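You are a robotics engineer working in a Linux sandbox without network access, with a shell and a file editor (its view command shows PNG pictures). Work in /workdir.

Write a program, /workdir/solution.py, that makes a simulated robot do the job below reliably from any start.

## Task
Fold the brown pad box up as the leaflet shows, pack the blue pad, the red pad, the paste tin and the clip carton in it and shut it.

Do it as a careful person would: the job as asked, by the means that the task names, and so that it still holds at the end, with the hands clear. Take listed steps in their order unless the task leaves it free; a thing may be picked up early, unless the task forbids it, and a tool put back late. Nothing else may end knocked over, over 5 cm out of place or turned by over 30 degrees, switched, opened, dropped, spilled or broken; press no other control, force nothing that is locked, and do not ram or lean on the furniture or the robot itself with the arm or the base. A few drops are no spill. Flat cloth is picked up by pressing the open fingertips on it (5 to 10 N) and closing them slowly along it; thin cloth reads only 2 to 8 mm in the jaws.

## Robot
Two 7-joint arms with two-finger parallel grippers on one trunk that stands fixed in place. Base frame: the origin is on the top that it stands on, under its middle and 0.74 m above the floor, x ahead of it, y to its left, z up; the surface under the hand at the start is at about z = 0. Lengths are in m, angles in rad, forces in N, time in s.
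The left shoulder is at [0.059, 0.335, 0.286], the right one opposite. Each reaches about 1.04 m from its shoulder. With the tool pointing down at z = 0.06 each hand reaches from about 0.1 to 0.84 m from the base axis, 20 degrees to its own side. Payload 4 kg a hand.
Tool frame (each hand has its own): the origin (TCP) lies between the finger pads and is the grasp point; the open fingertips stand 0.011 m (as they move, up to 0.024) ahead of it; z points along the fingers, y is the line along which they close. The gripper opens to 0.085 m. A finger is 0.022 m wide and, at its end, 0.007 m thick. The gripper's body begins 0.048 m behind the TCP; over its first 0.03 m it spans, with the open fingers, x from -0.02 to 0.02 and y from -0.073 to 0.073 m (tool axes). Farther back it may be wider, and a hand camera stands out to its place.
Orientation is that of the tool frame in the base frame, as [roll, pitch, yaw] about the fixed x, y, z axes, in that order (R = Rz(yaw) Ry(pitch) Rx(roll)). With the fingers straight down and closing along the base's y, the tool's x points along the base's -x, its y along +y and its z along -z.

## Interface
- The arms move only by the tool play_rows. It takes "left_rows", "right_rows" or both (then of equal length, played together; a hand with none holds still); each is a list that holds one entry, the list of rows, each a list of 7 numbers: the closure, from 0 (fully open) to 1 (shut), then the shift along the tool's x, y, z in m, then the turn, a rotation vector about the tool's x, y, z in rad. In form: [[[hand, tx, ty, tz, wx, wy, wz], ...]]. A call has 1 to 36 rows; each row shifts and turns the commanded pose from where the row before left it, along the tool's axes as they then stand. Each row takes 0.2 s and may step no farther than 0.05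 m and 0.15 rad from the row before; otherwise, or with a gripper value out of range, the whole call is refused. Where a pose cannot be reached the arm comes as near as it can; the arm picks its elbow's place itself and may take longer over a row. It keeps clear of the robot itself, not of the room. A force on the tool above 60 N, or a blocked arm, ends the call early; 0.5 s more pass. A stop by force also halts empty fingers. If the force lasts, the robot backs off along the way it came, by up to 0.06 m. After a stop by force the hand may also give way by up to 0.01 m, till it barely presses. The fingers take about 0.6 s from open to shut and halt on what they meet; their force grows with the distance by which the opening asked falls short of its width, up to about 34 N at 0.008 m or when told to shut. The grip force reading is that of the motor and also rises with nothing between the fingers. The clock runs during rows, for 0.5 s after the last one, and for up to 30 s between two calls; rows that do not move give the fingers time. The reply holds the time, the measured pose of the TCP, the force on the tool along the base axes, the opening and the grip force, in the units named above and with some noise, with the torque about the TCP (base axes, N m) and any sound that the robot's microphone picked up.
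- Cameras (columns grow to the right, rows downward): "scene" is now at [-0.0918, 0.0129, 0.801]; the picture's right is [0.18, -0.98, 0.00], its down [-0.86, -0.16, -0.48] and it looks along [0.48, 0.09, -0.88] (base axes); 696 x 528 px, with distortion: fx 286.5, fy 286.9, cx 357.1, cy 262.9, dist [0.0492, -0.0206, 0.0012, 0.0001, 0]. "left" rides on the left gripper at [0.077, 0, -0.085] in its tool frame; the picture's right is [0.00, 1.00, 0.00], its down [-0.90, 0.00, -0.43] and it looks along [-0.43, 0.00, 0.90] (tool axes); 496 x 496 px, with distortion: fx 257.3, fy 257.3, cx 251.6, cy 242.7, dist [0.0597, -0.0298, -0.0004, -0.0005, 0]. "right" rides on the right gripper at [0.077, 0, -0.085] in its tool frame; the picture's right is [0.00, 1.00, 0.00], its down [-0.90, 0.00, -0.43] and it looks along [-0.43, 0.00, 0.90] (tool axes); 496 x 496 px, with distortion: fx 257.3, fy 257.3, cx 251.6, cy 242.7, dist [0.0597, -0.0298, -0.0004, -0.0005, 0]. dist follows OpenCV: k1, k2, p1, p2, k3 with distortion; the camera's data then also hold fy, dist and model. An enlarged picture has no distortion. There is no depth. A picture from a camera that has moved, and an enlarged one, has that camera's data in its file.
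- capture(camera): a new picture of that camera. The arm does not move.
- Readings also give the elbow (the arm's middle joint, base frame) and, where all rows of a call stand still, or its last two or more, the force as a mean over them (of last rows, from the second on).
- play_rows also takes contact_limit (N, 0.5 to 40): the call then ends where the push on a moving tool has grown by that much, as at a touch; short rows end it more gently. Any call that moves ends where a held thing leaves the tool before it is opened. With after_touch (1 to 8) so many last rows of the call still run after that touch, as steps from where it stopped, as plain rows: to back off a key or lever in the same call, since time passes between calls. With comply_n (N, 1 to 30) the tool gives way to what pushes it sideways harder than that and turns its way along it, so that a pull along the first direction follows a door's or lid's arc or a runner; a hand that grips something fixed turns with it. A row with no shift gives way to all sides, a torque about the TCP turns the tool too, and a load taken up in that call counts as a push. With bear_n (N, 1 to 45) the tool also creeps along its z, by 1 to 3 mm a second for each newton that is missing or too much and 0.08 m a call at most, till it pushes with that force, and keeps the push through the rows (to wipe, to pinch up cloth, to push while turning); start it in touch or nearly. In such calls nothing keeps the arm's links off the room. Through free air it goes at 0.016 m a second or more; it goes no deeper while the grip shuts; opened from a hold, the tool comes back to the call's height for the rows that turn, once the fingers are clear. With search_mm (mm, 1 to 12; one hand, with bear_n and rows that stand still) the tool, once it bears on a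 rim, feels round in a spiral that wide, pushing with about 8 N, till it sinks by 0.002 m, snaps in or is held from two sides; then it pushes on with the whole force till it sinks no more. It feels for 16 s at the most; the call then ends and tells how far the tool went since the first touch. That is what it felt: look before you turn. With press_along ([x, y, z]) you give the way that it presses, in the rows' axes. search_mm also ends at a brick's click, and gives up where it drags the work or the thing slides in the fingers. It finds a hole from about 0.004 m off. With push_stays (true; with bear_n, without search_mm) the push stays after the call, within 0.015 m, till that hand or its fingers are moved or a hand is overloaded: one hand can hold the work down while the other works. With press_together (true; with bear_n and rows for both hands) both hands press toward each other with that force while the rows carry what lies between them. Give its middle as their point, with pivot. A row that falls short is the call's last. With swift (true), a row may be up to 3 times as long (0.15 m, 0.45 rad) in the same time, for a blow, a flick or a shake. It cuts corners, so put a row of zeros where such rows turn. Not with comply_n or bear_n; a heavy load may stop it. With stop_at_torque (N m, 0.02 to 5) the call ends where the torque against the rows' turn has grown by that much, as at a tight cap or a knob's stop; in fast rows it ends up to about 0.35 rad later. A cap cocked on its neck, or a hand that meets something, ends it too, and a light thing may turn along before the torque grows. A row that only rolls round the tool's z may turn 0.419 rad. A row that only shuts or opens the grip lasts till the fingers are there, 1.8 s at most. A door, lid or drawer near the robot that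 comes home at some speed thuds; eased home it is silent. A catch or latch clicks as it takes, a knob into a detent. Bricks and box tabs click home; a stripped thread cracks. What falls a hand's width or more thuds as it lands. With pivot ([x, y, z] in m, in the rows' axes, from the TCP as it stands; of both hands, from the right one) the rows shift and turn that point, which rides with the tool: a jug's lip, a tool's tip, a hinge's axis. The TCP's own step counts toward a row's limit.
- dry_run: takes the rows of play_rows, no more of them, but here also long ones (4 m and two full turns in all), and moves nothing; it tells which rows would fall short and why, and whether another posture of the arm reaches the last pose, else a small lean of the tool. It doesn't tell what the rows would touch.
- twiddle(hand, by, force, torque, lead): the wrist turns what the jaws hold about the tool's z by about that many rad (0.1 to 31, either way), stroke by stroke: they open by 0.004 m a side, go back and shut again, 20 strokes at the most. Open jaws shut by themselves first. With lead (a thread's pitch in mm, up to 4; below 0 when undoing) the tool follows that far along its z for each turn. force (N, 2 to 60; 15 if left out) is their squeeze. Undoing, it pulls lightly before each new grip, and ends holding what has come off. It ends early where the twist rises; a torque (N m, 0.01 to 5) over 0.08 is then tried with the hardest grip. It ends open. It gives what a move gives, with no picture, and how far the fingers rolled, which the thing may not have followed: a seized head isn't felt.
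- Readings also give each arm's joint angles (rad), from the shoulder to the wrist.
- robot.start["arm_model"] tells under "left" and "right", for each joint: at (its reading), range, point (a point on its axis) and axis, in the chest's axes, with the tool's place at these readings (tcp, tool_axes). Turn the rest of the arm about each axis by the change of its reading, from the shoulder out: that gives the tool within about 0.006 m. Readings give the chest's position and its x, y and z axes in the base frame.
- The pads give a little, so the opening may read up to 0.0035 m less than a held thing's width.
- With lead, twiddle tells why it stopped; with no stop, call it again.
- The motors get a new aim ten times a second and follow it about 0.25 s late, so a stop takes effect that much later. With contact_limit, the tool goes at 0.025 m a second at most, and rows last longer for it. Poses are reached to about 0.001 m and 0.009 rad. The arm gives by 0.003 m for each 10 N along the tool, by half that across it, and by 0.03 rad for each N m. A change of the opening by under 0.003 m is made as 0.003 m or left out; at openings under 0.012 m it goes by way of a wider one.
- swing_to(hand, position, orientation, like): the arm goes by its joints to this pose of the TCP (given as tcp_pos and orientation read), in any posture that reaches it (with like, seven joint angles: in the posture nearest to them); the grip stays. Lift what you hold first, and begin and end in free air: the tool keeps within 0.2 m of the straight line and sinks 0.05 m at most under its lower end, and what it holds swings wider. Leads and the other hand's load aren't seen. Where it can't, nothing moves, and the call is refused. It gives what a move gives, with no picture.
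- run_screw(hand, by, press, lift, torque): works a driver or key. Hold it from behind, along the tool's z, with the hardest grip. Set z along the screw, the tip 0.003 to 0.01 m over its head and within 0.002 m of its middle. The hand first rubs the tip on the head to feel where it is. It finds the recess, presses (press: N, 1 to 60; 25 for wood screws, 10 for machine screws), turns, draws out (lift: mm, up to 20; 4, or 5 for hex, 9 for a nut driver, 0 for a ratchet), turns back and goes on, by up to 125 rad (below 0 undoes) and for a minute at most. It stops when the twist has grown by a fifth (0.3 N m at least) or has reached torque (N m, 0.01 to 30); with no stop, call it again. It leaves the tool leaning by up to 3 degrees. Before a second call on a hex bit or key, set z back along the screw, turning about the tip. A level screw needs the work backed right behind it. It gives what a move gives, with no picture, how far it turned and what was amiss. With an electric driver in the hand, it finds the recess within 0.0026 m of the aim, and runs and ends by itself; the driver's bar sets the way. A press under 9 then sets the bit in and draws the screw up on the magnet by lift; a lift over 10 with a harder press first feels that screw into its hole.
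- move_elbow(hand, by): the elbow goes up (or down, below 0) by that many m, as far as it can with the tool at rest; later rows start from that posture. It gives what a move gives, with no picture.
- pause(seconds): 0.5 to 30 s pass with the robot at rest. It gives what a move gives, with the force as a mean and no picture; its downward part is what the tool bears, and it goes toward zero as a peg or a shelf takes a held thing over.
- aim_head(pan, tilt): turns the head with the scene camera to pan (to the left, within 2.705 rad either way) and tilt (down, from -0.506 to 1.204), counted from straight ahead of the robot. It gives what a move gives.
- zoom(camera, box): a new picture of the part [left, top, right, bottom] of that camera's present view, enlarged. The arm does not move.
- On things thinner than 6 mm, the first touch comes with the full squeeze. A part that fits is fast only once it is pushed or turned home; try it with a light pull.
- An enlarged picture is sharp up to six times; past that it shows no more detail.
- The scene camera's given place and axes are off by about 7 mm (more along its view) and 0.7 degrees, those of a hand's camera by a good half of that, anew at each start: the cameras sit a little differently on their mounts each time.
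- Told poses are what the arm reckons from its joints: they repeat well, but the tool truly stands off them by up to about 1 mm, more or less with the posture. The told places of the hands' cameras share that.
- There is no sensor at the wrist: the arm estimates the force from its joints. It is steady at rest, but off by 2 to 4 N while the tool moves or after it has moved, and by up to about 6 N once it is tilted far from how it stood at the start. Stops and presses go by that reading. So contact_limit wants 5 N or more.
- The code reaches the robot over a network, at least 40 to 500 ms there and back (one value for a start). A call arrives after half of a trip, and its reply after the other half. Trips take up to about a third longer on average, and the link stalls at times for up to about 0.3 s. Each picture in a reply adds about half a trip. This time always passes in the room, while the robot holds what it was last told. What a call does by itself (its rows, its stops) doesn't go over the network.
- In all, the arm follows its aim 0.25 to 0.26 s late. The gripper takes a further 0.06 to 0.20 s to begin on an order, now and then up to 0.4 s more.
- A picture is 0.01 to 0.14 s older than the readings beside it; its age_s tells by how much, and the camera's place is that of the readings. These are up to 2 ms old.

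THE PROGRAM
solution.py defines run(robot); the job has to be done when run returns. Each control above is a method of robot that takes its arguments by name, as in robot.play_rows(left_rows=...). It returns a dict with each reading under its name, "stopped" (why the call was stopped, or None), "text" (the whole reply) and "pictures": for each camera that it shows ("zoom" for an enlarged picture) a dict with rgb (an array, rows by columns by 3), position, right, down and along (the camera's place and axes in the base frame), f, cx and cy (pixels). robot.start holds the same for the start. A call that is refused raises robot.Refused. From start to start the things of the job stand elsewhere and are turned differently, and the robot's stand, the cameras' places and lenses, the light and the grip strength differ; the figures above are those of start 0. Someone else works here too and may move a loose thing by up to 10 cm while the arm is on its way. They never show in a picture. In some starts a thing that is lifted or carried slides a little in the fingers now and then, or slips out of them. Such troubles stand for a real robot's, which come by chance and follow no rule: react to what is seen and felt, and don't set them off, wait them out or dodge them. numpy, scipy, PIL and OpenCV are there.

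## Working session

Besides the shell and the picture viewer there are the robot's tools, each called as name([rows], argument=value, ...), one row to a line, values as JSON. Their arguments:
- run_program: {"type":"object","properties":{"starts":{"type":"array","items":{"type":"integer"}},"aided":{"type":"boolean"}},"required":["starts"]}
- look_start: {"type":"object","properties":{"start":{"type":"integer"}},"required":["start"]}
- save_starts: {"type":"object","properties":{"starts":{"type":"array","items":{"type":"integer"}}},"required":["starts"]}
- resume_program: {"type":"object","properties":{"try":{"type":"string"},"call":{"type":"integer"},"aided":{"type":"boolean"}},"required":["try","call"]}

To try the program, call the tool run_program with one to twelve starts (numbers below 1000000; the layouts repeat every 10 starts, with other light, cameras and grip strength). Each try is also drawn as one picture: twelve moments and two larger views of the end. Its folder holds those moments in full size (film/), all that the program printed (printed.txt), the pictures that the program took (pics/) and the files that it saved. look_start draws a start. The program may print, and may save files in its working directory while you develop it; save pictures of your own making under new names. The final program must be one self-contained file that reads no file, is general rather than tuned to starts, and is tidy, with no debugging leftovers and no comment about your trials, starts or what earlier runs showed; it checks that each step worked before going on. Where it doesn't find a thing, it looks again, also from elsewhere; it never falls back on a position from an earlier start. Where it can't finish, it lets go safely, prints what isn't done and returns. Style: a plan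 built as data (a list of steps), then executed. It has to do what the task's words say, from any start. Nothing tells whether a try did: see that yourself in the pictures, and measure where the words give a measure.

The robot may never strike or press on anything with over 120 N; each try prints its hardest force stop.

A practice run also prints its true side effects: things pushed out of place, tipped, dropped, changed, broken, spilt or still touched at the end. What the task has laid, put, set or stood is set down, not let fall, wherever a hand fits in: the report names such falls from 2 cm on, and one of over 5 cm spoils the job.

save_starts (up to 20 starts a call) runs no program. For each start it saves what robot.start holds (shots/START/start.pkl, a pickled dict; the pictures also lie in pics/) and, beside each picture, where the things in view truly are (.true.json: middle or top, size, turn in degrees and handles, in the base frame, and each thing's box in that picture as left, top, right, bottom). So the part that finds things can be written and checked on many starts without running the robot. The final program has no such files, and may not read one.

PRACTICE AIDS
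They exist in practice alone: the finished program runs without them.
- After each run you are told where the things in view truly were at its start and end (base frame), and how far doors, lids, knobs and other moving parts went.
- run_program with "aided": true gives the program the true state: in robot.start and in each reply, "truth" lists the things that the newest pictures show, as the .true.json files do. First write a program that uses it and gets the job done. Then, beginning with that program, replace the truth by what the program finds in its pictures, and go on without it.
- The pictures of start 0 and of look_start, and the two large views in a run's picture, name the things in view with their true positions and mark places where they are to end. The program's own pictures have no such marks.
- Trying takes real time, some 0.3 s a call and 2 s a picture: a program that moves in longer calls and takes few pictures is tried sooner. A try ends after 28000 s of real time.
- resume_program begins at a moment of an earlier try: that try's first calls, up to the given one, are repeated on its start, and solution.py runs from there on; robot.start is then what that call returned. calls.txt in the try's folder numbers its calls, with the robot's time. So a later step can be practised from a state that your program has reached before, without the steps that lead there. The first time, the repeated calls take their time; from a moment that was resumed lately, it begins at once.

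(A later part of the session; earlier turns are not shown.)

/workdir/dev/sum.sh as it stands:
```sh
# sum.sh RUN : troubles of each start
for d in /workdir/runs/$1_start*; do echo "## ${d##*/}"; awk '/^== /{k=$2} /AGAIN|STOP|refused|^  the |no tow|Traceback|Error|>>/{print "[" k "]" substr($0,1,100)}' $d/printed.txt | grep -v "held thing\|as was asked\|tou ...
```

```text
truly, at the start (base frame, m): brown pad box middle [0.294, -0.037, 0.002], turned 79.0 degrees; blue pad middle [0.418, 0.28, 0.021], turned 90.0 degrees; brown pad box inside top [0.293, -0.037, 0.003], turned 79.0 degrees; red pad middle [0.341, 0.283, 0.021], turned 85.0 degrees; paste tin middle [0.261, 0.285, 0.023], turned 96.0 degrees; clip carton middle [0.186, 0.288, 0.023], turned 92.0 degrees; brown pad box front wall middle [0.379, -0.053, 0.002], turned to -0.0 degrees (shut 90.0, open 0.0); brown pad box wall top middle [0.403, -0.058, 0.002], turned to -0.0 degrees (shut 90.0, open 0.0); brown pad box inner wall middle [0.427, -0.062, 0.002], turned to -0.0 degrees (shut 90.0, open 0.0); brown pad box right front ear middle [0.407, 0.085, 0.002], turned to -0.0 degrees (shut 90.0, open 0.0); brown pad box right side middle [0.32, 0.101, 0.002], turned to 0.0 degrees (shut 90.0, open 0.0); brown pad box back wall middle [0.21, -0.021, 0.002], turned to -0.0 degrees (shut 90.0, open 0.0); brown pad box left front ear middle [0.355, -0.191, 0.002], turned to -0.0 degrees (shut 90.0, open 0.0); brown pad box right back ear middle [0.237, 0.117, 0.002], turned to 0.0 degrees (shut 90.0, open 0.0); brown pad box left side middle [0.268, -0.175, 0.002], turned to 0.0 degrees (shut 90.0, open 0.0); brown pad box left back ear middle [0.185, -0.159, 0.002], turned to 0.0 degrees (shut 90.0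, open 0.0)
truly, at the end (base frame, m): brown pad box middle [0.349, -0.029, 0.002], turned 150.0 degrees; brown pad box inside top [0.348, -0.031, 0.003], turned 150.0 degrees; brown pad box left lid wing middle [0.446, -0.09, 0.029], turned to 92.4 degrees (shut 90.0, open 0.0); brown pad box left side middle [0.453, -0.089, 0.023], turned to 89.0 degrees (shut 90.0, open 0.0); pad kit board middle [0.301, 0.284, 0.006], turned 88.0 degrees; brown pad box lid middle [0.346, -0.036, 0.045], turned to 92.7 degrees (shut 90.0, open 0.0); brown pad box back wall middle [0.317, -0.086, 0.023], turned to 87.0 degrees (shut 90.0, open 0.0); brown pad box wall top middle [0.38, 0.024, 0.045], turned to 81.1 degrees (shut 90.0, open 0.0); brown pad box right front ear middle [0.299, 0.069, 0.023], turned to 89.5 degrees (shut 90.0, open 0.0); brown pad box front wall middle [0.381, 0.027, 0.023], turned to 89.4 degrees (shut 90.0, open 0.0); brown pad box lid flap middle [0.375, 0.016, 0.028], turned to 86.7 degrees (shut 90.0, open 0.0); brown pad box inner wall middle [0.378, 0.02, 0.025], turned to 97.9 degrees (shut 90.0, open 0.0); brown pad box right lid wing middle [0.249, 0.023, 0.029], turned to 95.4 degrees (shut 90.0, open 0.0); brown pad box right side middle [0.246, 0.03, 0.023], turned to 89.0 degrees (shut 90.0, open 0.0); brown pad box right back ear middle [0.236, -0.035, 0.023], turned to 89.5 degrees (shut 90.0, open 0.0)
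truly, parts that move: brown pad box front wall turns from 90 (shut) to 0 (open) degrees: -0 at the start, -0.1 to 92.1 on the way, 89.4 at the end; brown pad box wall top turns from 90 (shut) to 0 (open) degrees: -0 at the start, -0.1 to 119.6 on the way, 81.1 at the end; brown pad box inner wall turns from 90 (shut) to 0 (open) degrees: -0 at the start, -7 to 108.7 on the way, 97.9 at the end; brown pad box right front ear turns from 90 (shut) to 0 (open) degrees: -0 at the start, -38.3 to 145.3 on the way, 89.5 at the end; brown pad box right side turns from 90 (shut) to 0 (open) degrees: 0 at the start, 0 to 149.7 on the way, 89 at the end; brown pad box back wall turns from 90 (shut) to 0 (open) degrees: -0 at the start, -0.2 to 90.6 on the way, 87 at the end; brown pad box left front ear turns from 90 (shut) to 0 (open) degrees: -0 at the start, -70.3 to 155 on the way, 89.5 at the end; brown pad box right back ear turns from 90 (shut) to 0 (open) degrees: 0 at the start, -38.2 to 161.2 on the way, 89.5 at the end
 L65 T97 | lag [3 0 1] F [6 1 2] w0 | 0.351 -0.026 60 #607 832s
  tuck1808 B89 L70 T102 | lag [4 0 1] F [9 2 3] w0 | 0.351 -0.026 60 #608 833s
  tuck1808 B89 L74 T105 | lag [4 0 1] F [7 1 3] w0 | 0.351 -0.026 60 #609 834s
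  tuck1808 B89 L74 T105 | lag [3 0 1] F [6 1 3] w0 | 0.351 -0.026 60 #610 834s
  tuck1811 B86 L83 T91 | lag [1 1 2] F [-3  0  8] w0 | 0.349 -0.029 60 #612 837s
  tuck1814 B87 L92 T87 | lag [2 1 2] F [2 1 5] w0 | 0.349 -0.029 60 #614 840s
  tuck1815 B87 L93 T87 | lag [0 1 0] F [-1  1  0] w0 | 0.349 -0.029 60 #615 842s
   SEE 0.80 err [-1.6 -2.   0.1] moved 0.006 | [90, 91, 87, 96, 96] 386 | [90, 91, 52, 108, 88] 398 | [90, 90, 53, 109, 76] 412 | [91, 90, 53, 108, 96] 400 | [90, 91, 52, 107, 96] 411 #620
  REST    B87 L93 T87 | lag [0 0 0] F [-1  1  2] w0 | 0.349 -0.029 60 #620 844s
   SEE 0.79 err [-2.3 -2.4  1. ] moved 0.002 #625
  END     F89 R81 I98 B87 L93 T87 lS89 rS89 lfe90 rfe90 lbe90 rbe89 lW97 rW92 | lag [-1  0  0] F [ 0  0 -1] w0 | 0.349 -0.029 59 #625 874s
------------------------------------------------------------------------------------------------------------------------------------------------------------------------------------------------------------------------------------------------------------------------------------------------------------------------------------------------------------------------------------------------------------------------------------------------------------------------------------------------------------------------------------------------------------------------------------------------------------------------------------------------------------------------------------------------------------------------------------------------------------------------------------------------------------------------------------------------------------------------------------------------------------------------------------------------------------------------------------------------------------------------------------------------------------------------------------------------------------------------------------------------------------------------------------------------------------------------------------------------------------------------------------------------------------------------------------------------------------------------------------------------------------------------------------------------------------------------------------------------------------------------------------------------------------

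start 163: the program ran to its end; ended at 1298 s after 935 calls; force stops 0; side effects: none; picture: runs/081_start163/film.png
truly, at the start (base frame, m): brown pad box middle [0.077, -0.127, 0.002], turned 51.0 degrees; blue pad middle [0.344, -0.049, 0.021], turned 51.0 degrees; brown pad box inside top [0.075, -0.126, 0.003], turned 51.0 degrees; red pad middle [0.286, 0.001, 0.021], turned 46.0 degrees; paste tin middle [0.226, 0.053, 0.023], turned 57.0 degrees; clip carton middle [0.169, 0.102, 0.023], turned 53.0 degrees; pad kit board middle [0.256, 0.027, 0.006], turned 49.0 degrees; brown pad box right front ear middle [0.233, -0.073, 0.002], turned to -0.0 degrees (shut 90.0, open 0.0); brown pad box inner wall middle [0.182, -0.212, 0.002], turned to -0.0 degrees (shut 90.0, open 0.0); brown pad box right side middle [0.165, -0.018, 0.002], turned to 0.0 degrees (shut 90.0, open 0.0); brown pad box wall top middle [0.163, -0.197, 0.002], turned to -0.0 degrees (shut 90.0, open 0.0); brown pad box front wall middle [0.144, -0.181, 0.002], turned to -0.0 degrees (shut 90.0, open 0.0); brown pad box right back ear middle [0.098, 0.035, 0.002], turned to 0.0 degrees (shut 90.0, open 0.0)
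truly, at the end (base frame, m): brown pad box middle [-0.178, -0.226, 0.002], turned 90.0 degrees; brown pad box inside top [-0.179, -0.226, 0.003], turned 90.0 degrees; beige shorts middle [-0.429, -0.531, 0.036], its own corners (two of the hem, then the upper outer ends) [[-0.403, -0.575, 0.001], [-0.323, -0.488, 0.001], [-0.392, -0.401, 0.004], [-0.513, -0.491, 0.002]], the middle of its top edge [-0.39, -0.464, 0.001], 17% lying open; brown pad box left lid wing middle [-0.181, -0.34, 0.028], turned to 91.2 degrees (shut 90.0, open 0.0); brown pad box left side middle [-0.177, -0.345, 0.023], turned to 89.2 degrees (shut 90.0, open 0.0); pad kit board middle [0.256, 0.027, 0.006], turned 49.0 degrees; brown pad box right front ear middle [-0.117, -0.133, 0.023], turned to 89.5 degrees (shut 90.0, open 0.0); brown pad box wall top middle [-0.117, -0.225, 0.045], turned to 82.4 degrees (shut 90.0, open 0.0); brown pad box lid middle [-0.185, -0.226, 0.044], turned to 93.4 degrees (shut 90.0, open 0.0); brown pad box front wall middle [-0.113, -0.225, 0.023], turned to 89.4 degrees (shut 90.0, open 0.0); brown pad box right side middle [-0.178, -0.106, 0.023], turned to 89.2 degrees (shut 90.0, open 0.0); brown pad box right lid wing middle [-0.183, -0.112, 0.028], turned to 93.5 degrees (shut 90.0, open 0.0); brown pad box inner wall middle [-0.12, -0.225, 0.024], turned to 97.1 degrees (shut 90.0, open 0.0); brown pad box back wall middle [-0.243, -0.226, 0.023], turned to 87.1 degrees (shut 90.0, open 0.0); brown pad box lid flap middle [-0.125, -0.225, 0.026], turned to 85.5 degrees (shut 90.0, open 0.0)
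truly, parts that move: brown pad box right front ear turns from 90 (shut) to 0 (open) degrees: -0 at the start, -42.9 to 146.8 on the way, 89.5 at the end; brown pad box inner wall turns from 90 (shut) to 0 (open) degrees: -0 at the start, -5.4 to 108.5 on the way, 97.1 at the end; brown pad box right side turns from 90 (shut) to 0 (open) degrees: 0 at the start, 0 to 151.7 on the way, 89.2 at the end; brown pad box wall top turns from 90 (shut) to 0 (open) degrees: -0 at the start, -0.2 to 121.7 on the way, 82.4 at the end; brown pad box front wall turns from 90 (shut) to 0 (open) degrees: -0 at the start, -0.1 to 93.6 on the way, 89.4 at the end; brown pad box right back ear turns from 90 (shut) to 0 (open) degrees: 0 at the start, -47.9 to 161 on the way, 89.5 at the end; brown pad box back wall turns from 90 (shut) to 0 (open) degrees: -0 at the start, -0.2 to 90.6 on the way, 87.1 at the end; brown pad box right lid wing turns from 90 (shut) to 0 (open) degrees: 0 at the start, 0 to 172 on the way, 93.5 at the end
808 B86 L71 T91 | lag [5 0 0] F [10  2  5] w0 | -0.174 -0.225 0 #916 1256s
  tuck1808 B85 L76 T92 | lag [6 0 1] F [9 3 6] w0 | -0.174 -0.225 0 #917 1257s
  tuck1808 B85 L79 T92 | lag [ 7 -1  1] F [11  1  5] w0 | -0.174 -0.225 0 #918 1258s
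  tuck1808 B86 L81 T92 | lag [6 0 1] F [10  1  4] w0 | -0.174 -0.225 0 #919 1258s
  tuck1811 B86 L82 T91 | lag [0 0 1] F [-1  2  5] w0 | -0.178 -0.226 0 #921 1261s
  tuck1814 B87 L93 T86 | lag [0 0 3] F [ 1  2 10] w0 | -0.178 -0.226 0 #923 1264s
  tuck1815 B87 L93 T86 | lag [ 0 -1  0] F [-1  3  0] w0 | -0.178 -0.226 0 #924 1265s
   SEE 0.78 err [-2.1  1.1 -0.6] moved 0.007 | [90, 92, 87, 101, 95] 431 | [92, 88, 69, 93, 62] 451 | [90, 91, 88, 81, 67] 444 | [88, 94, 65, 91, 111] 424 | [90, 92, 67, 94, 63] 445 | [90, 92, 67, 93, 63] 444 #929
  REST    B87 L93 T86 | lag [-1  0  1] F [0 2 1] w0 | -0.178 -0.226 1 #929 1267s
  END     F89 R82 I97 B87 L93 T86 lS89 rS89 lfe90 rfe90 lbe90 rbe90 lW94 rW91 | lag [0 0 0] F [1 0 2] w0 | -0.178 -0.226 0 #935 1297s
------------------------------------------------------------------------------------------------------------------------------------------------------------------------------------------------------------------------------------------------------------------------------------------------------------------------------------------------------------------------------------------------------------------------------------------------------------------------------------------------------------------------------------------------------------------------------------------------------------------------------------------------------------------------------------------------------------------------------------------------------------------------------------------------------------------------------------------------------------------------------------------------------------------------------------------------------------------------------------------------------------------------------------------------------------------------------------------------------------------------------------------------------------------------------------------------------------------------------------------------------------------------------------------------------------------------------------------------------------------------------------------------------------------------------------------------------------------------------------------------------------------------------------------------------------

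start 164: the program ran to its end; ended at 1767 s after 1164 calls; force stops 2, the hardest at 63 N; side effects: none; picture: runs/081_start164/film.png
truly, at the start (base frame, m): brown pad box middle [0.264, -0.018, 0.002], turned 92.0 degrees; blue pad middle [0.43, 0.238, 0.021], turned 89.0 degrees; brown pad box inside top [0.262, -0.018, 0.003], turned 92.0 degrees; red pad middle [0.353, 0.242, 0.021], turned 84.0 degrees; paste tin middle [0.274, 0.246, 0.023], turned 95.0 degrees; clip carton middle [0.199, 0.249, 0.023], turned 91.0 degrees; brown pad box wall top middle [0.374, -0.015, 0.002], turned to -0.0 degrees (shut 90.0, open 0.0); brown pad box inner wall middle [0.399, -0.014, 0.002], turned to -0.0 degrees (shut 90.0, open 0.0); brown pad box front wall middle [0.35, -0.015, 0.002], turned to -0.0 degrees (shut 90.0, open 0.0); brown pad box right front ear middle [0.347, 0.125, 0.002], turned to -0.0 degrees (shut 90.0, open 0.0); brown pad box right side middle [0.259, 0.122, 0.002], turned to 0.0 degrees (shut 90.0, open 0.0); brown pad box left front ear middle [0.356, -0.156, 0.002], turned to -0.0 degrees (shut 90.0, open 0.0); brown pad box back wall middle [0.178, -0.021, 0.002], turned to -0.0 degrees (shut 90.0, open 0.0); pad kit board middle [0.314, 0.244, 0.006], turned 87.0 degrees; brown pad box left side middle [0.268, -0.159, 0.002], turned to 0.0 degrees (shut 90.0, open 0.0); brown pad box right back ear middle [0.174, 0.119, 0.002], turned to 0.0 degrees (shut 90.0, open 0.0)
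truly, at the end (base frame, m): brown pad box middle [0.379, -0.204, 0.002], turned 46.0 degrees; blue pad middle [0.314, -0.228, 0.012], turned 46.0 degrees; brown pad box inside top [0.378, -0.203, 0.003], turned 46.0 degrees; red pad middle [0.39, -0.138, 0.012], turned 31.0 degrees; paste tin middle [0.424, -0.174, 0.014], turned 97.0 degrees; clip carton middle [0.364, -0.241, 0.014], turned 44.0 degrees; brown pad box left lid wing middle [0.194, -0.182, 0.062], turned to 96.6 degrees (shut 90.0, open 0.0); brown pad box back wall middle [0.318, -0.146, 0.008], turned to 18.2 degrees (shut 90.0, open 0.0); brown pad box lid middle [0.268, -0.097, 0.047], turned to 15.0 degrees (shut 90.0, open 0.0); brown pad box wall top middle [0.423, -0.247, 0.045], turned to 81.9 degrees (shut 90.0, open 0.0); brown pad box right back ear middle [0.399, -0.092, 0.023], turned to 82.3 degrees (shut 90.0, open 0.0); brown pad box lid flap middle [0.233, -0.063, 0.097], turned to 57.2 degrees (shut 90.0, open 0.0); brown pad box inner wall middle [0.42, -0.244, 0.024], turned to 97.1 degrees (shut 90.0, open 0.0); brown pad box left back ear middle [0.268, -0.228, 0.023], turned to 82.7 degrees (shut 90.0, open 0.0); brown pad box front wall middle [0.426, -0.249, 0.023], turned to 89.4 degrees (shut 90.0, open 0.0); brown pad box right side middle [0.462, -0.119, 0.023], turned to 89.5 degrees (shut 90.0, open 0.0)
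truly, parts that move: brown pad box wall top turns from 90 (shut) to 0 (open) degrees: -0 at the start, -0.1 to 124.1 on the way, 81.9 at the end; brown pad box inner wall turns from 90 (shut) to 0 (open) degrees: -0 at the start, -6.9 to 109.4 on the way, 97.1 at the end; brown pad box front wall turns from 90 (shut) to 0 (open) degrees: -0 at the start, -0.1 to 93.6 on the way, 89.4 at the end; brown pad box right front ear turns from 90 (shut) to 0 (open) degrees: -0 at the start, -68 to 153.6 on the way, 89.6 at the end; brown pad box right side turns from 90 (shut) to 0 (open) degrees: 0 at the start, 0 to 158.4 on the way, 89.5 at the end; brown pad box left front ear turns from 90 (shut) to 0 (open) degrees: -0 at the start, -60 to 146.1 on the way, 89.6 at the end; brown pad box back wall turns from 90 (shut) to 0 (open) degrees: -0 at the start, -0.2 to 90.6 on the way, 18.2 at the end; brown pad box left side turns from 90 (shut) to 0 (open) degrees: 0 at the start, 0 to 157 on the way, 89.9 at the end
g [ 0 -1  1] F [1 0 2] w46 | 0.377 -0.203 -45 #1153 1747s
  work1592 B2 L5 T57 | lag [ 0 -2  0] F [ 2 -3  1] w4 | 0.378 -0.204 -45 #1154 1755s
   STOP stopped in row 4 (right hand): the held thing left the tool; the commanded pose is now the measured one
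  work1593 B62 L9 T57 | lag [-2 -2  1] F [-4 -1  0] w3 | 0.379 -0.205 -46 #1157 1760s
  work1594 B35 L10 T57 | lag [ 0 -2 -1] F [ 0 -1 -3] w3 | 0.379 -0.205 -44 #1158 1762s
   SEE 0.73 err [-1.  -1.3 -0.2] moved 0.005 | [30, 0, 60, 103, 96] 289 | [24, 9, 58, 102, 100] 314 | [30, 0, 61, 103, 101] 297 #1164
  REST    B18 L15 T57 | lag [0 0 0] F [2 0 0] w41 | 0.379 -0.204 -44 #1164 1766s
Traceback (most recent call last):
  File "solution.py", line 2717, in do
    (self.fold if isinstance(step, Stroke) else self.pack)(step)
    ~~~~~~~~~~~~~~~~~~~~~~~~~~~~~~~~~~~~~~~~~~~~~~~~~~~~~~^^^^^^
  File "solution.py", line 2658, in fold
    raise Failed("the card does not stay as it should")
<run_path>.Failed: the card does not stay as it should
------------------------------------------------------------------------------------------------------------------------------------------------------------------------------------------------------------------------------------------------------------------------------------------------------------------------------------------------------------------------------------------------------------------------------------------------------------------------------------------------------------------------------------------------------------------------------------------------------------------------------------------------------------------------------------------------------------------------------------------------------------------------------------------------------------------------------------------------------------------------------------------------------------------------------------------------------------------------------------------------------------------------------------------------------------------------------------------------------------------------------------------------------------------------------------------------------------------------------------------------------------------------------------------------------------------------------------------------------------------------------------------------------------------------------------------------------------------------------------------------------------------------------------------------------------

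start 165: the program ran to its end; ended at 1637 s after 1006 calls; force stops 0; side effects: none; picture: runs/081_start165/film.png
truly, at the start (base frame, m): brown pad box middle [0.047, -0.164, 0.002], turned 45.0 degrees; blue pad middle [0.316, -0.062, 0.021], turned 41.0 degrees; brown pad box inside top [0.046, -0.163, 0.003], turned 45.0 degrees; red pad middle [0.268, -0.002, 0.021], turned 36.0 degrees; paste tin middle [0.218, 0.059, 0.023], turned 47.0 degrees; clip carton middle [0.171, 0.118, 0.023], turned 43.0 degrees; pad kit board middle [0.243, 0.028, 0.006], turned 39.0 degrees; brown pad box right front ear middle [0.209, -0.127, 0.002], turned to -0.0 degrees (shut 90.0, open 0.0); brown pad box right side middle [0.147, -0.065, 0.002], turned to 0.0 degrees (shut 90.0, open 0.0); brown pad box right back ear middle [0.087, -0.005, 0.002], turned to 0.0 degrees (shut 90.0, open 0.0)
truly, at the end (base frame, m): brown pad box middle [-0.174, -0.225, 0.002], turned 90.0 degrees; brown pad box inside top [-0.176, -0.225, 0.003], turned 90.0 degrees; brown pad box lid middle [-0.181, -0.225, 0.043], turned to 94.2 degrees (shut 90.0, open 0.0); brown pad box back wall middle [-0.239, -0.226, 0.023], turned to 87.1 degrees (shut 90.0, open 0.0); brown pad box right back ear middle [-0.236, -0.131, 0.023], turned to 89.3 degrees (shut 90.0, open 0.0); brown pad box left lid wing middle [-0.178, -0.34, 0.027], turned to 90.6 degrees (shut 90.0, open 0.0); brown pad box wall top middle [-0.113, -0.225, 0.045], turned to 82.1 degrees (shut 90.0, open 0.0); brown pad box left side middle [-0.174, -0.345, 0.023], turned to 89.4 degrees (shut 90.0, open 0.0); brown pad box right lid wing middle [-0.18, -0.112, 0.027], turned to 94.9 degrees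 (shut 90.0, open 0.0); brown pad box lid flap middle [-0.122, -0.225, 0.024], turned to 85.1 degrees (shut 90.0, open 0.0); brown pad box inner wall middle [-0.117, -0.225, 0.024], turned to 97.1 degrees (shut 90.0, open 0.0); brown pad box right side middle [-0.175, -0.106, 0.023], turned to 89.4 degrees (shut 90.0, open 0.0); pad kit board middle [0.243, 0.028, 0.006], turned 39.0 degrees; brown pad box front wall middle [-0.11, -0.225, 0.023], turned to 89.4 degrees (shut 90.0, open 0.0); brown pad box right front ear middle [-0.114, -0.133, 0.023], turned to 89.5 degrees (shut 90.0, open 0.0); beige shorts middle [-0.429, -0.531, 0.036], its own corners (two of the hem, then the upper outer ends) [[-0.403, -0.575, 0.001], [-0.323, -0.488, 0.001], [-0.392, -0.401, 0.004], [-0.513, -0.491, 0.002]], the middle of its top edge [-0.39, -0.464, 0.001], 17% lying open
truly, parts that move: brown pad box right front ear turns from 90 (shut) to 0 (open) degrees: -0 at the start, -42.7 to 146 on the way, 89.5 at the end; brown pad box right side turns from 90 (shut) to 0 (open) degrees: 0 at the start, 0 to 151.3 on the way, 89.4 at the end; brown pad box right back ear turns from 90 (shut) to 0 (open) degrees: 0 at the start, -46.5 to 163.5 on the way, 89.3 at the end; brown pad box inner wall turns from 90 (shut) to 0 (open) degrees: -0 at the start, -7 to 108.2 on the way, 97.1 at the end; brown pad box wall top turns from 90 (shut) to 0 (open) degrees: -0 at the start, -0.1 to 124 on the way, 82.1 at the end; brown pad box front wall turns from 90 (shut) to 0 (open) degrees: -0 at the start, -0.1 to 92.9 on the way, 89.4 at the end; brown pad box right lid wing turns from 90 (shut) to 0 (open) degrees: 0 at the start, 0 to 172 on the way, 94.9 at the end; brown pad box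 back wall turns from 90 (shut) to 0 (open) degrees: -0 at the start, -0.2 to 90.6 on the way, 87.1 at the end
k1808 B90 L65 T83 | lag [3 0 0] F [3 2 5] w0 | -0.171 -0.226 -1 #986 1602s
  tuck1808 B87 L68 T94 | lag [3 0 1] F [5 4 5] w0 | -0.171 -0.226 -1 #987 1603s
  tuck1808 B85 L74 T96 | lag [4 0 0] F [7 5 6] w0 | -0.171 -0.226 -1 #988 1604s
  tuck1808 B85 L78 T96 | lag [5 0 0] F [6 3 5] w0 | -0.171 -0.226 -1 #989 1605s
  tuck1808 B85 L79 T96 | lag [4 0 0] F [6 3 5] w0 | -0.171 -0.226 -1 #990 1606s
  tuck1811 B86 L82 T91 | lag [-1  0  2] F [-1  0  5] w0 | -0.174 -0.225 0 #992 1609s
  tuck1814 B87 L94 T85 | lag [1 0 2] F [ 1 -1  8] w0 | -0.174 -0.225 0 #994 1612s
  tuck1815 B87 L94 T85 | lag [-1  0  0] F [-1  1  0] w0 | -0.174 -0.225 0 #995 1613s
   SEE 0.78 err [-0.6 -0.2  0.3] moved 0.009 | [91, 92, 87, 92, 84] 393 | [91, 92, 64, 92, 96] 416 | [91, 92, 65, 92, 96] 416 #1000
  REST    B87 L94 T85 | lag [0 0 0] F [-1 -1  2] w0 | -0.174 -0.225 0 #1000 1616s
  END     F89 R82 I97 B87 L94 T85 lS89 rS89 lfe90 rfe90 lbe89 rbe89 lW95 rW91 | lag [0 0 0] F [ 0  1 -1] w0 | -0.174 -0.225 0 #1006 1635s
------------------------------------------------------------------------------------------------------------------------------------------------------------------------------------------------------------------------------------------------------------------------------------------------------------------------------------------------------------------------------------------------------------------------------------------------------------------------------------------------------------------------------------------------------------------------------------------------------------------------------------------------------------------------------------------------------------------------------------------------------------------------------------------------------------------------------------------------------------------------------------------------------------------------------------------------------------------------------------------------------------------------------------------------------------------------------------------------------------------------------------------------------------------------------------------------------------------------------------------------------------------------------------------------------------------------------------------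------------------------------------------------------------------------------------------------------------------------------------------------------------------------------------------------------------------

start 166: the program ran to its end; ended at 1044 s after 677 calls; force stops 0; side effects: none; picture: runs/081_start166/film.png
truly, at the start (base frame, m): brown pad box middle [0.272, -0.043, 0.002], turned 106.0 degrees; blue pad middle [0.43, 0.229, 0.021], turned 88.0 degrees; brown pad box inside top [0.271, -0.043, 0.003], turned 106.0 degrees; red pad middle [0.353, 0.234, 0.021], turned 83.0 degrees; paste tin middle [0.274, 0.239, 0.023], turned 94.0 degrees; clip carton middle [0.199, 0.243, 0.023], turned 90.0 degrees; brown pad box wall top middle [0.379, -0.012, 0.002], turned to -0.0 degrees (shut 90.0, open 0.0); brown pad box inner wall middle [0.402, -0.005, 0.002], turned to -0.0 degrees (shut 90.0, open 0.0); brown pad box front wall middle [0.355, -0.019, 0.002], turned to -0.0 degrees (shut 90.0, open 0.0); brown pad box right front ear middle [0.317, 0.117, 0.002], turned to -0.0 degrees (shut 90.0, open 0.0); brown pad box left front ear middle [0.396, -0.153, 0.002], turned to -0.0 degrees (shut 90.0, open 0.0); brown pad box right side middle [0.233, 0.092, 0.002], turned to 0.0 degrees (shut 90.0, open 0.0); pad kit board middle [0.314, 0.236, 0.006], turned 86.0 degrees; brown pad box left side middle [0.311, -0.178, 0.002], turned to 0.0 degrees (shut 90.0, open 0.0); brown pad box back wall middle [0.19, -0.067, 0.002], turned to -0.0 degrees (shut 90.0, open 0.0); brown pad box right back ear middle [0.151, 0.068, 0.002], turned to 0.0 degrees (shut 90.0, open 0.0)
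truly, at the end (base frame, m): brown pad box middle [0.373, -0.197, 0.002], turned 45.0 degrees; brown pad box inside top [0.372, -0.196, 0.003], turned 45.0 degrees; brown pad box wall top middle [0.416, -0.241, 0.045], turned to 81.1 degrees (shut 90.0, open 0.0); brown pad box lid flap middle [0.41, -0.235, 0.031], turned to 87.9 degrees (shut 90.0, open 0.0); brown pad box left front ear middle [0.351, -0.306, 0.024], turned to 89.5 degrees (shut 90.0, open 0.0); brown pad box front wall middle [0.418, -0.243, 0.023], turned to 89.4 degrees (shut 90.0, open 0.0); brown pad box inner wall middle [0.413, -0.238, 0.025], turned to 97.9 degrees (shut 90.0, open 0.0); brown pad box lid middle [0.368, -0.192, 0.046], turned to 91.2 degrees (shut 90.0, open 0.0); brown pad box left lid wing middle [0.29, -0.275, 0.031], turned to 95.9 degrees (shut 90.0, open 0.0); brown pad box left side middle [0.289, -0.282, 0.023], turned to 88.8 degrees (shut 90.0, open 0.0); pad kit board middle [0.314, 0.236, 0.006], turned 86.0 degrees; brown pad box left back ear middle [0.263, -0.222, 0.023], turned to 89.3 degrees (shut 90.0, open 0.0); brown pad box right lid wing middle [0.45, -0.115, 0.031], turned to 96.7 degrees (shut 90.0, open 0.0); brown pad box back wall middle [0.327, -0.151, 0.023], turned to 86.9 degrees (shut 90.0, open 0.0); brown pad box right side middle [0.457, -0.113, 0.023], turned to 89.4 degrees (shut 90.0, open 0.0)
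truly, parts that move: brown pad box wall top turns from 90 (shut) to 0 (open) degrees: -0 at the start, -0.1 to 124.3 on the way, 81.1 at the end; brown pad box inner wall turns from 90 (shut) to 0 (open) degrees: -0 at the start, -6.8 to 108.9 on the way, 97.9 at the end; brown pad box front wall turns from 90 (shut) to 0 (open) degrees: -0 at the start, -0.1 to 93.7 on the way, 89.4 at the end; brown pad box right front ear turns from 90 (shut) to 0 (open) degrees: -0 at the start, -67 to 151 on the way, 89.5 at the end; brown pad box left front ear turns from 90 (shut) to 0 (open) degrees: -0 at the start, -60.6 to 148.6 on the way, 89.5 at the end; brown pad box right side turns from 90 (shut) to 0 (open) degrees: 0 at the start, 0 to 158.1 on the way, 89.4 at the end; brown pad box left side turns from 90 (shut) to 0 (open) degrees: 0 at the start, 0 to 156 on the way, 88.8 at the end; brown pad box back wall turns from 90 (shut) to 0 (open) degrees: -0 at the start, -0.2 to 90.6 on the way, 86.9 at the end
0.200 -44 #658 998s
  tuck1808 B89 L64 T99 | lag [4 0 1] F [7 0 2] w0 | 0.376 -0.200 -44 #659 1000s
  tuck1808 B87 L70 T99 | lag [4 0 2] F [8 0 4] w0 | 0.376 -0.200 -44 #660 1001s
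  tuck1808 B87 L74 T100 | lag [5 0 2] F [ 9 -1  3] w0 | 0.376 -0.200 -44 #661 1002s
  tuck1808 B87 L77 T100 | lag [4 0 1] F [ 8 -1  3] w0 | 0.376 -0.200 -44 #662 1003s
  tuck1811 B86 L81 T91 | lag [0 0 3] F [0 2 5] w0 | 0.373 -0.197 -44 #664 1006s
  tuck1814 B87 L91 T88 | lag [ 3 -1  5] F [2 3 6] w0 | 0.373 -0.197 -44 #666 1009s
  tuck1815 B87 L91 T88 | lag [0 0 1] F [ 1  2 -1] w0 | 0.373 -0.197 -44 #667 1010s
   SEE 0.76 err [ 0.7  0.5 -1.1] moved 0.006 | [88, 92, 87, 102, 97] 343 | [88, 92, 65, 102, 96] 369 | [88, 91, 57, 66, 93] 366 | [90, 90, 64, 102, 96] 367 | [88, 92, 65, 46, 93] 363 #672
  REST    B87 L91 T88 | lag [0 0 1] F [0 1 0] w0 | 0.373 -0.197 -44 #672 1013s
  END     F89 R81 I98 B87 L91 T88 lS90 rS89 lfe90 rfe90 lbe89 rbe89 lW97 rW96 | lag [0 0 0] F [ 1  1 -1] w0 | 0.373 -0.197 -45 #677 1043s
------------------------------------------------------------------------------------------------------------------------------------------------------------------------------------------------------------------------------------------------------------------------------------------------------------------------------------------------------------------------------------------------------------------------------------------------------------------------------------------------------------------------------------------------------------------------------------------------------------------------------------------------------------------------------------------------------------------------------------------------------------------------------------------------------------------------------------------------------------------------------------------------------------------------------------------------------------------------------------------------------------------------------------------------------------------------------------------------------------------------------------------------------------------------------------------------------------------------------------------------------------------------------------------------------------------------------------------------------------------------------------------------------------------------------------------------------------------------------------------------------------------------------------------------------------

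start 167: the program ran to its end; ended at 1330 s after 854 calls; force stops 0; side effects: none; picture: runs/081_start167/film.png
truly, at the start (base frame, m): brown pad box middle [0.021, -0.182, 0.002], turned 43.0 degrees; blue pad middle [0.354, -0.043, 0.021], turned 50.0 degrees; brown pad box inside top [0.02, -0.181, 0.003], turned 43.0 degrees; red pad middle [0.297, 0.009, 0.021], turned 45.0 degrees; paste tin middle [0.238, 0.062, 0.023], turned 56.0 degrees; clip carton middle [0.183, 0.113, 0.023], turned 52.0 degrees; pad kit board middle [0.268, 0.035, 0.006], turned 48.0 degrees
truly, at the end (base frame, m): brown pad box middle [-0.14, -0.224, 0.002], turned 91.0 degrees; blue pad middle [-0.127, -0.254, 0.012], turned 97.0 degrees; brown pad box inside top [-0.141, -0.225, 0.003], turned 91.0 degrees; red pad middle [-0.167, -0.169, 0.012], turned 92.0 degrees; paste tin middle [-0.122, -0.164, 0.014], turned 58.0 degrees; clip carton middle [-0.173, -0.268, 0.014], turned 93.0 degrees; pad box leaflet middle [-0.298, 0.146, 0.133], turned 40.0 degrees; brown pad box right side middle [-0.142, -0.103, 0.023], turned to 83.4 degrees (shut 90.0, open 0.0); brown pad box right lid wing middle [-0.249, -0.114, 0.095], turned to 94.8 degrees (shut 90.0, open 0.0); pad kit board middle [0.268, 0.035, 0.006], turned 48.0 degrees; brown pad box right front ear middle [-0.073, -0.127, 0.026], turned to 72.7 degrees (shut 90.0, open 0.0)
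truly, parts that move: brown pad box right front ear turns from 90 (shut) to 0 (open) degrees: -0 at the start, -76.4 to 144.4 on the way, 72.7 at the end; brown pad box right side turns from 90 (shut) to 0 (open) degrees: 0 at the start, 0 to 160.4 on the way, 83.4 at the end; brown pad box right back ear turns from 90 (shut) to 0 (open) degrees: 0 at the start, -76.4 to 163 on the way, 82.9 at the end; brown pad box front wall turns from 90 (shut) to 0 (open) degrees: -0 at the start, -0.1 to 92.8 on the way, 14.2 at the end; brown pad box wall top turns from 90 (shut) to 0 (open) degrees: -0 at the start, -0 to 33.7 on the way, 10.3 at the end; brown pad box inner wall turns from 90 (shut) to 0 (open) degrees: -0 at the start, -0 to 131.9 on the way, 61.5 at the end; brown pad box right lid wing turns from 90 (shut) to 0 (open) degrees: 0 at the start, 0 to 172 on the way, 94.8 at the end; brown pad box back wall turns from 90 (shut) to 0 (open) degrees: -0 at the start, -0.2 to 91.7 on the way, 83.6 at the end
r [49.3  4.4  1.3] moved 0.093 | [90, 91, 87, 99, 91] 38 | [40, 0, 48, 89, 111] 25 | [99, 89, 83, 88, 87] 46 | [-6, 46, 53, 102, 105] 17 | [-1, 42, 56, 98, 108] 25 #807
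   SEE 0.54 err [48.8  4.9  0.8] moved 0.091 | [90, 90, 87, 99, 91] 49 | [92, 89, 59, 89, 79] 73 #810
   SEE 0.54 err [49.   5.   0.8] moved 0.091 | [92, 89, 59, 8, 88, 93, 91] 78 #813
   SEE 0.50 err [ 369.1  272.9 -133.6] moved 0.007 | [99, 92, 69, 89, 11, 84, 96] 17 | [91, 102, 63, 86, 16, 75, 84] 24 | [91, 102, 64, 88, 23, 76, 83] 20 #833
   SEE 0.45 err [-278.  -269.4  147.3] moved 0.054 | [89, 92, 87, 81, 99, 81, 92] -31 | [88, 96, 81, 72, 103, 69, 112] -29 | [89, 92, 86, 72, 99, 93, 112] -8 | [75, 55, 27, 68, 87, 81, 3] -29 | [65, 68, 11, 61, 99, 73, -5] -19 #854
Traceback (most recent call last):
  File "solution.py", line 2646, in fold
    fits = self.look(guesses, stroke.moving)
  File "solution.py", line 2333, in look
    raise Failed("the box is not to be seen")
<run_path>.Failed: the box is not to be seen
------------------------------------------------------------------------------------------------------------------------------------------------------------------------------------------------------------------------------------------------------------------------------------------------------------------------------------------------------------------------------------------------------------------------------------------------------------------------------------------------------------------------------------------------------------------------------------------------------------------------------------------------------------------------------------------------------------------------------------------------------------------------------------------------------------------------------------------------------------------------------------------------------------------------------------------------------------------------------------------------------------------------------------------------------------------------------------------------------------------------------------------------------------------------------------------------------------------------------------------------------------------------------------------------------------------------------------------------------------------------------------------------------------------------------------------------------------------------------------------------------------------------------------------------------------

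start 168: the program ran to its end; ended at 2306 s after 1292 calls; force stops 2, the hardest at 64 N; side effects: none; picture: runs/081_start168/film.png
truly, at the start (base frame, m): brown pad box middle [0.072, -0.135, 0.002], turned 48.0 degrees; blue pad middle [0.359, -0.025, 0.021], turned 52.0 degrees; brown pad box inside top [0.071, -0.134, 0.003], turned 48.0 degrees; red pad middle [0.3, 0.024, 0.021], turned 47.0 degrees; paste tin middle [0.239, 0.075, 0.023], turned 58.0 degrees; clip carton middle [0.181, 0.123, 0.023], turned 54.0 degrees; pad kit board middle [0.27, 0.05, 0.006], turned 50.0 degrees; brown pad box inner wall middle [0.172, -0.226, 0.002], turned to -0.0 degrees (shut 90.0, open 0.0); brown pad box right front ear middle [0.232, -0.09, 0.002], turned to -0.0 degrees (shut 90.0, open 0.0); brown pad box wall top middle [0.154, -0.209, 0.002], turned to -0.0 degrees (shut 90.0, open 0.0); brown pad box front wall middle [0.136, -0.193, 0.002], turned to -0.0 degrees (shut 90.0, open 0.0)
truly, at the end (base frame, m): brown pad box middle [-0.147, -0.172, 0.002], turned 133.0 degrees; brown pad box inside top [-0.148, -0.174, 0.003], turned 133.0 degrees; pad kit board middle [0.27, 0.05, 0.006], turned 50.0 degrees; beige shorts middle [-0.429, -0.531, 0.036], its own corners (two of the hem, then the upper outer ends) [[-0.403, -0.575, 0.001], [-0.323, -0.488, 0.001], [-0.392, -0.401, 0.004], [-0.513, -0.491, 0.002]], the middle of its top edge [-0.39, -0.464, 0.001], 17% lying open; brown pad box back wall middle [-0.194, -0.217, 0.023], turned to 87.1 degrees (shut 90.0, open 0.0); brown pad box lid middle [-0.152, -0.177, 0.044], turned to 93.3 degrees (shut 90.0, open 0.0); brown pad box left lid wing middle [-0.073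, -0.257, 0.028], turned to 96.8 degrees (shut 90.0, open 0.0); brown pad box left side middle [-0.066, -0.258, 0.023], turned to 91.8 degrees (shut 90.0, open 0.0); brown pad box wall top middle [-0.103, -0.13, 0.045], turned to 81.4 degrees (shut 90.0, open 0.0); brown pad box right lid wing middle [-0.228, -0.094, 0.028], turned to 97.1 degrees (shut 90.0, open 0.0); brown pad box front wall middle [-0.1, -0.128, 0.023], turned to 89.4 degrees (shut 90.0, open 0.0); brown pad box inner wall middle [-0.105, -0.133, 0.025], turned to 97.5 degrees (shut 90.0, open 0.0); brown pad box lid flap middle [-0.109, -0.136, 0.026], turned to 86.2 degrees (shut 90.0, open 0.0)
truly, parts that move: brown pad box inner wall turns from 90 (shut) to 0 (open) degrees: -0 at the start, -5 to 109 on the way, 97.5 at the end; brown pad box right front ear turns from 90 (shut) to 0 (open) degrees: -0 at the start, -43.4 to 147.8 on the way, 89.6 at the end; brown pad box wall top turns from 90 (shut) to 0 (open) degrees: -0 at the start, -0 to 120.1 on the way, 81.4 at the end; brown pad box front wall turns from 90 (shut) to 0 (open) degrees: -0 at the start, -0.1 to 93 on the way, 89.4 at the end; brown pad box back wall turns from 90 (shut) to 0 (open) degrees: -0 at the start, -0.2 to 90.6 on the way, 87.1 at the end; brown pad box left side turns from 90 (shut) to 0 (open) degrees: 0 at the start, -0.1 to 158.4 on the way, 91.8 at the end; brown pad box right side turns from 90 (shut) to 0 (open) degrees: 0 at the start, 0 to 151.9 on the way, 91.8 at the end; brown pad box lid turns from 90 (shut) to 0 (open) degrees: -0 at the start, -0.4 to 93.3 on the way, 93.3 at the end
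N
  tuck1814 B87 L93 T86 | lag [1 1 1] F [ 0 -4  8] w0 | -0.147 -0.172 43 #1279 2269s
    >> hardest press of base, trunk or arm so far: 33 N
  tuck1815 B87 L93 T86 | lag [-1  0 -1] F [ 0 -4  0] w0 | -0.147 -0.172 43 #1280 2270s
    >> hardest press of base, trunk or arm so far: 33 N
    >> hardest press of base, trunk or arm so far: 33 N
   SEE 0.74 err [-0.7  1.2  0.4] moved 0.009 | [90, 92, 89, 101, 104] 356 | [91, 90, 85, 86, 65] 369 | [93, 91, 83, 86, 64] 360 | [91, 91, 86, 86, 89] 375 #1285
  REST    B87 L93 T86 | lag [0 1 0] F [ 0 -2  0] w0 | -0.147 -0.172 43 #1285 2273s
    >> hardest press of base, trunk or arm so far: 33 N
    >> hardest press of base, trunk or arm so far: 33 N
    >> hardest press of base, trunk or arm so far: 33 N
    >> hardest press of base, trunk or arm so far: 33 N
   SEE 0.79 err [-1.8 -2.   0.2] moved 0.004 #1292
  END     F89 R81 I98 B87 L93 T86 lS92 rS92 lfe90 rfe90 lbe89 rbe89 lW97 rW97 | lag [0 0 0] F [-2  2 -2] w0 | -0.147 -0.172 43 #1292 2304s
---------------------------------------------------------------------------------------------------------------------------------------------------------------------------------------------------------------------------------------------------------------------------------------------------------------------------------------------------------------------------------------------------------------------------------------------------------------------------------------------------------------------------------------------------------------------------------------------------------------------------------------------------------------------------------------------------------------------------------------------------------------------------------------------------------------------------------------------------------------------------------------------------------------------------------------------------------------------------------------------------------------------------------------------------------------------------------------------------------------------------------------------------------------------------------------------------------------------------------------------------------------------------------------------------------------------------------------------------------------------------------------------------------------------------------------------------------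---------------------------------------------------------------------------------------------------

start 169: the program did not end by itself; ended at 59 s after 30 calls; force stops 0; side effects: none; picture: runs/081_start169/film.png
truly, at the start (base frame, m): brown pad box middle [0.305, -0.03, 0.002], turned 75.0 degrees; blue pad middle [0.431, 0.266, 0.021], turned 99.0 degrees; brown pad box inside top [0.304, -0.029, 0.003], turned 75.0 degrees; red pad middle [0.354, 0.258, 0.021], turned 94.0 degrees; paste tin middle [0.275, 0.248, 0.023], turned 105.0 degrees; clip carton middle [0.201, 0.24, 0.023], turned 101.0 degrees; brown pad box front wall middle [0.388, -0.052, 0.002], turned to -0.0 degrees (shut 90.0, open 0.0); brown pad box wall top middle [0.412, -0.058, 0.002], turned to -0.0 degrees (shut 90.0, open 0.0); brown pad box inner wall middle [0.436, -0.064, 0.002], turned to -0.0 degrees (shut 90.0, open 0.0); brown pad box right front ear middle [0.426, 0.084, 0.002], turned to -0.0 degrees (shut 90.0, open 0.0); brown pad box right side middle [0.341, 0.106, 0.002], turned to 0.0 degrees (shut 90.0, open 0.0); brown pad box back wall middle [0.222, -0.008, 0.002], turned to -0.0 degrees (shut 90.0, open 0.0); brown pad box left front ear middle [0.355, -0.188, 0.002], turned to -0.0 degrees (shut 90.0, open 0.0); brown pad box left side middle [0.27, -0.166, 0.002], turned to 0.0 degrees (shut 90.0, open 0.0); brown pad box right back ear middle [0.259, 0.128, 0.002], turned to 0.0 degrees (shut 90.0, open 0.0); brown pad box left back ear middle [0.187, -0.144, 0.002], turned to 0.0 degrees (shut 90.0, open 0.0)
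truly, at the end (base frame, m): brown pad box middle [0.305, -0.03, 0.002], turned 75.0 degrees; blue pad middle [0.431, 0.266, 0.021], turned 99.0 degrees; brown pad box inside top [0.304, -0.029, 0.003], turned 75.0 degrees; red pad middle [0.354, 0.258, 0.021], turned 94.0 degrees; paste tin middle [0.275, 0.248, 0.023], turned 105.0 degrees; clip carton middle [0.201, 0.24, 0.023], turned 101.0 degrees; brown pad box right side middle [0.341, 0.106, 0.002], turned to 0.0 degrees (shut 90.0, open 0.0); brown pad box right front ear middle [0.426, 0.084, 0.002], turned to -0.0 degrees (shut 90.0, open 0.0); brown pad box right back ear middle [0.259, 0.128, 0.002], turned to 0.0 degrees (shut 90.0, open 0.0); pad kit board middle [0.315, 0.253, 0.006], turned 97.0 degrees; brown pad box left front ear middle [0.355, -0.188, 0.002], turned to -0.0 degrees (shut 90.0, open 0.0); brown pad box front wall middle [0.388, -0.052, 0.002], turned to -0.0 degrees (shut 90.0, open 0.0); brown pad box wall top middle [0.412, -0.058, 0.002], turned to -0.0 degrees (shut 90.0, open 0.0); brown pad box right lid wing middle [0.175, 0.139, 0.002], turned to 0.0 degrees (shut 90.0, open 0.0); brown pad box back wall middle [0.222, -0.008, 0.002], turned to -0.0 degrees (shut 90.0, open 0.0); brown pad box inner wall middle [0.436, -0.064, 0.002], turned to -0.0 degrees (shut 90.0, open 0.0)
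truly, parts that move: brown pad box front wall turns from 90 (shut) to 0 (open) degrees: -0 at the start, -0 to -0 on the way, -0 at the end; brown pad box wall top turns from 90 (shut) to 0 (open) degrees: -0 at the start, -0 to -0 on the way, -0 at the end; brown pad box inner wall turns from 90 (shut) to 0 (open) degrees: -0 at the start, -0 to -0 on the way, -0 at the end; brown pad box right front ear turns from 90 (shut) to 0 (open) degrees: -0 at the start, -0 to -0 on the way, -0 at the end; brown pad box right side turns from 90 (shut) to 0 (open) degrees: 0 at the start, 0 to 0 on the way, 0 at the end; brown pad box back wall turns from 90 (shut) to 0 (open) degrees: -0 at the start, -0 to -0 on the way, -0 at the end; brown pad box left front ear turns from 90 (shut) to 0 (open) degrees: -0 at the start, -0 to -0 on the way, -0 at the end; brown pad box left side turns from 90 (shut) to 0 (open) degrees: 0 at the start, 0 to 0 on the way, 0 at the end
SAB []
  learn [0.89 0.9  0.85 0.83] 0.85
   THING blue r0.65 ['0.88', '0.85', '0.79'] [ 1. -3. -5.] -3 #12
   THING blue r0.03 ['0.91', '0.91', '0.91'] [-5. -8.  0.] 5 #13
   THING red  r0.65 ['0.90', '0.87', '0.85'] [ 2. -4. -5.] -0 #13
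   THING red  r0.03 ['0.90', '0.90', '0.90'] [-1. -7.  0.] -0 #14
   THING past r0.65 ['0.88', '0.87', '0.86'] [ 2. -4. -5.] 6 #14
   THING past r0.03 ['0.89', '0.89', '0.88'] [-0. -5.  0.] -76 #15
   THING clip r0.65 ['0.85', '0.85', '0.79'] [ 3. -1. -5.] 0 #15
   THING clip r0.03 ['0.95', '0.94', '0.85'] [ 0. -4.  0.] 0 #16
   SEE 0.87 err [-0.8 -2.5 -0.2] moved 0.002 #17
  learn [0.95 0.93 0.97] 0.91
```

```bash
cd /workdir; free -m; nproc; cat /sys/fs/cgroup/memory.max /sys/fs/cgroup/memory.peak /sys/fs/cgroup/memory.events 2>/dev/null; ls runs/081_start160; tail -3 runs/081_start160/printed.txt | cut -c1-200; tail -3 runs/081_start160/calls.txt; grep -h "^SAB " runs/081*/printed.txt; sh dev/sum.sh 081 12
```

```text
               total        used        free      shared  buff/cache   available
Mem:            3984         402        2881          13         963        3582
Swap:              0           0           0
2
calls.txt
film
film.png
pics
printed.txt
snap_0012_round.pkl
snap_0012_thing.pkl
snap_0013_thing.pkl
snap_0014_thing.pkl
snap_0015_thing.pkl
snap_0016_thing.pkl
snap_0017_look.pkl
snap_0030_calib.pkl
solution.py
   THING clip r0.03 ['0.94', '0.94', '0.83'] [-3. -4.  0.] -1 #16
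   SEE 0.87 err [-3.9 -3.1 -0.2] moved 0.001 #17
  learn [0.93 0.92 0.97] 0.90
28 54.8 s swing_to
29 57.0 s swing_to
30 57.1 s zoom
SAB [3]
SAB [0]
SAB []
SAB []
SAB [0]
SAB []
SAB []
SAB []
SAB [0]
SAB []
## 081_start160
## 081_start161
1 [17] AGAIN
## 081_start162
## 081_start163
4 [] >> left hand out of reach, approached as far as the arm can: row (row: the arm would meet th
## 081_start164
6 [1] refused swing_to 
1 [13] the blue pad met something on its way
1 [17] AGAIN
1 [17] STOP stopped in row (left hand): the force on the tool passed its limit at 63 N (the readings 
1 [17] the left hand was stopped
2 [17] AGAIN
1 [17] STOP stopped in row (left hand): the force on the tool passed its limit at 60 N (the readings 
1 [17] the left hand was stopped
2 [17] AGAIN
1 [17]Traceback (most recent call last):
## 081_start165
1 [] no tow 11 [ 0.275 0.025 -0.785] [-0.15 -0.25 -0.524]
3 [] >> left hand out of reach, approached as far as the arm can: row (row: the arm would meet th
## 081_start166
6 [1] refused swing_to 
## 081_start167
3 [13] >> left hand out of reach, approached as far as the arm can: row (row: the arm would meet th
4 [14] >> left hand out of reach, approached as far as the arm can: row (row: the arm would meet th
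1 [16] the clip carton is not between the fingers
1 [17] the box has moved
1 [17] AGAIN
1 [17] the lid does not stand ready to be tucked in
1 [17]Traceback (most recent call last):
## 081_start168
1 [] no tow 7 [-0.175 -0.225 0. ] [ 0.275 0.025 -0.785]
1 [] no tow 7 [-0.2 -0.275 -1.833] [ 0.275 0.025 -0.785]
1 [] no tow 7 [-0.15 -0.175 0.785] [ 0.275 0.025 -0.785]
1 [] no tow 7 [-0.175 -0.225 0. ] [ 0.3 0. -0.785]
1 [] no tow 7 [-0.2 -0.2 1.047] [ 0.275 0.025 -0.785]
1 [] no tow 7 [-0.225 -0.25 -2.094] [ 0.3 0. -0.785]
1 [] no tow 7 [-0.25 -0.25 -2.618] [ 0.275 0.025 -0.785]
1 [] no tow 7 [-0.25 -0.25 2.094] [ 0.275 0.025 -0.785]
1 [] no tow 7 [-0.2 -0.275 -1.833] [ 0.3 0. -0.785]
1 [0] >> left hand out of reach, approached as far as the arm can: row (row: the arm would meet th
2 [0] refused swing_to 
4 [0] >> left hand out of reach, approached as far as the arm can: row (row: the arm would meet th
## 081_start169
```

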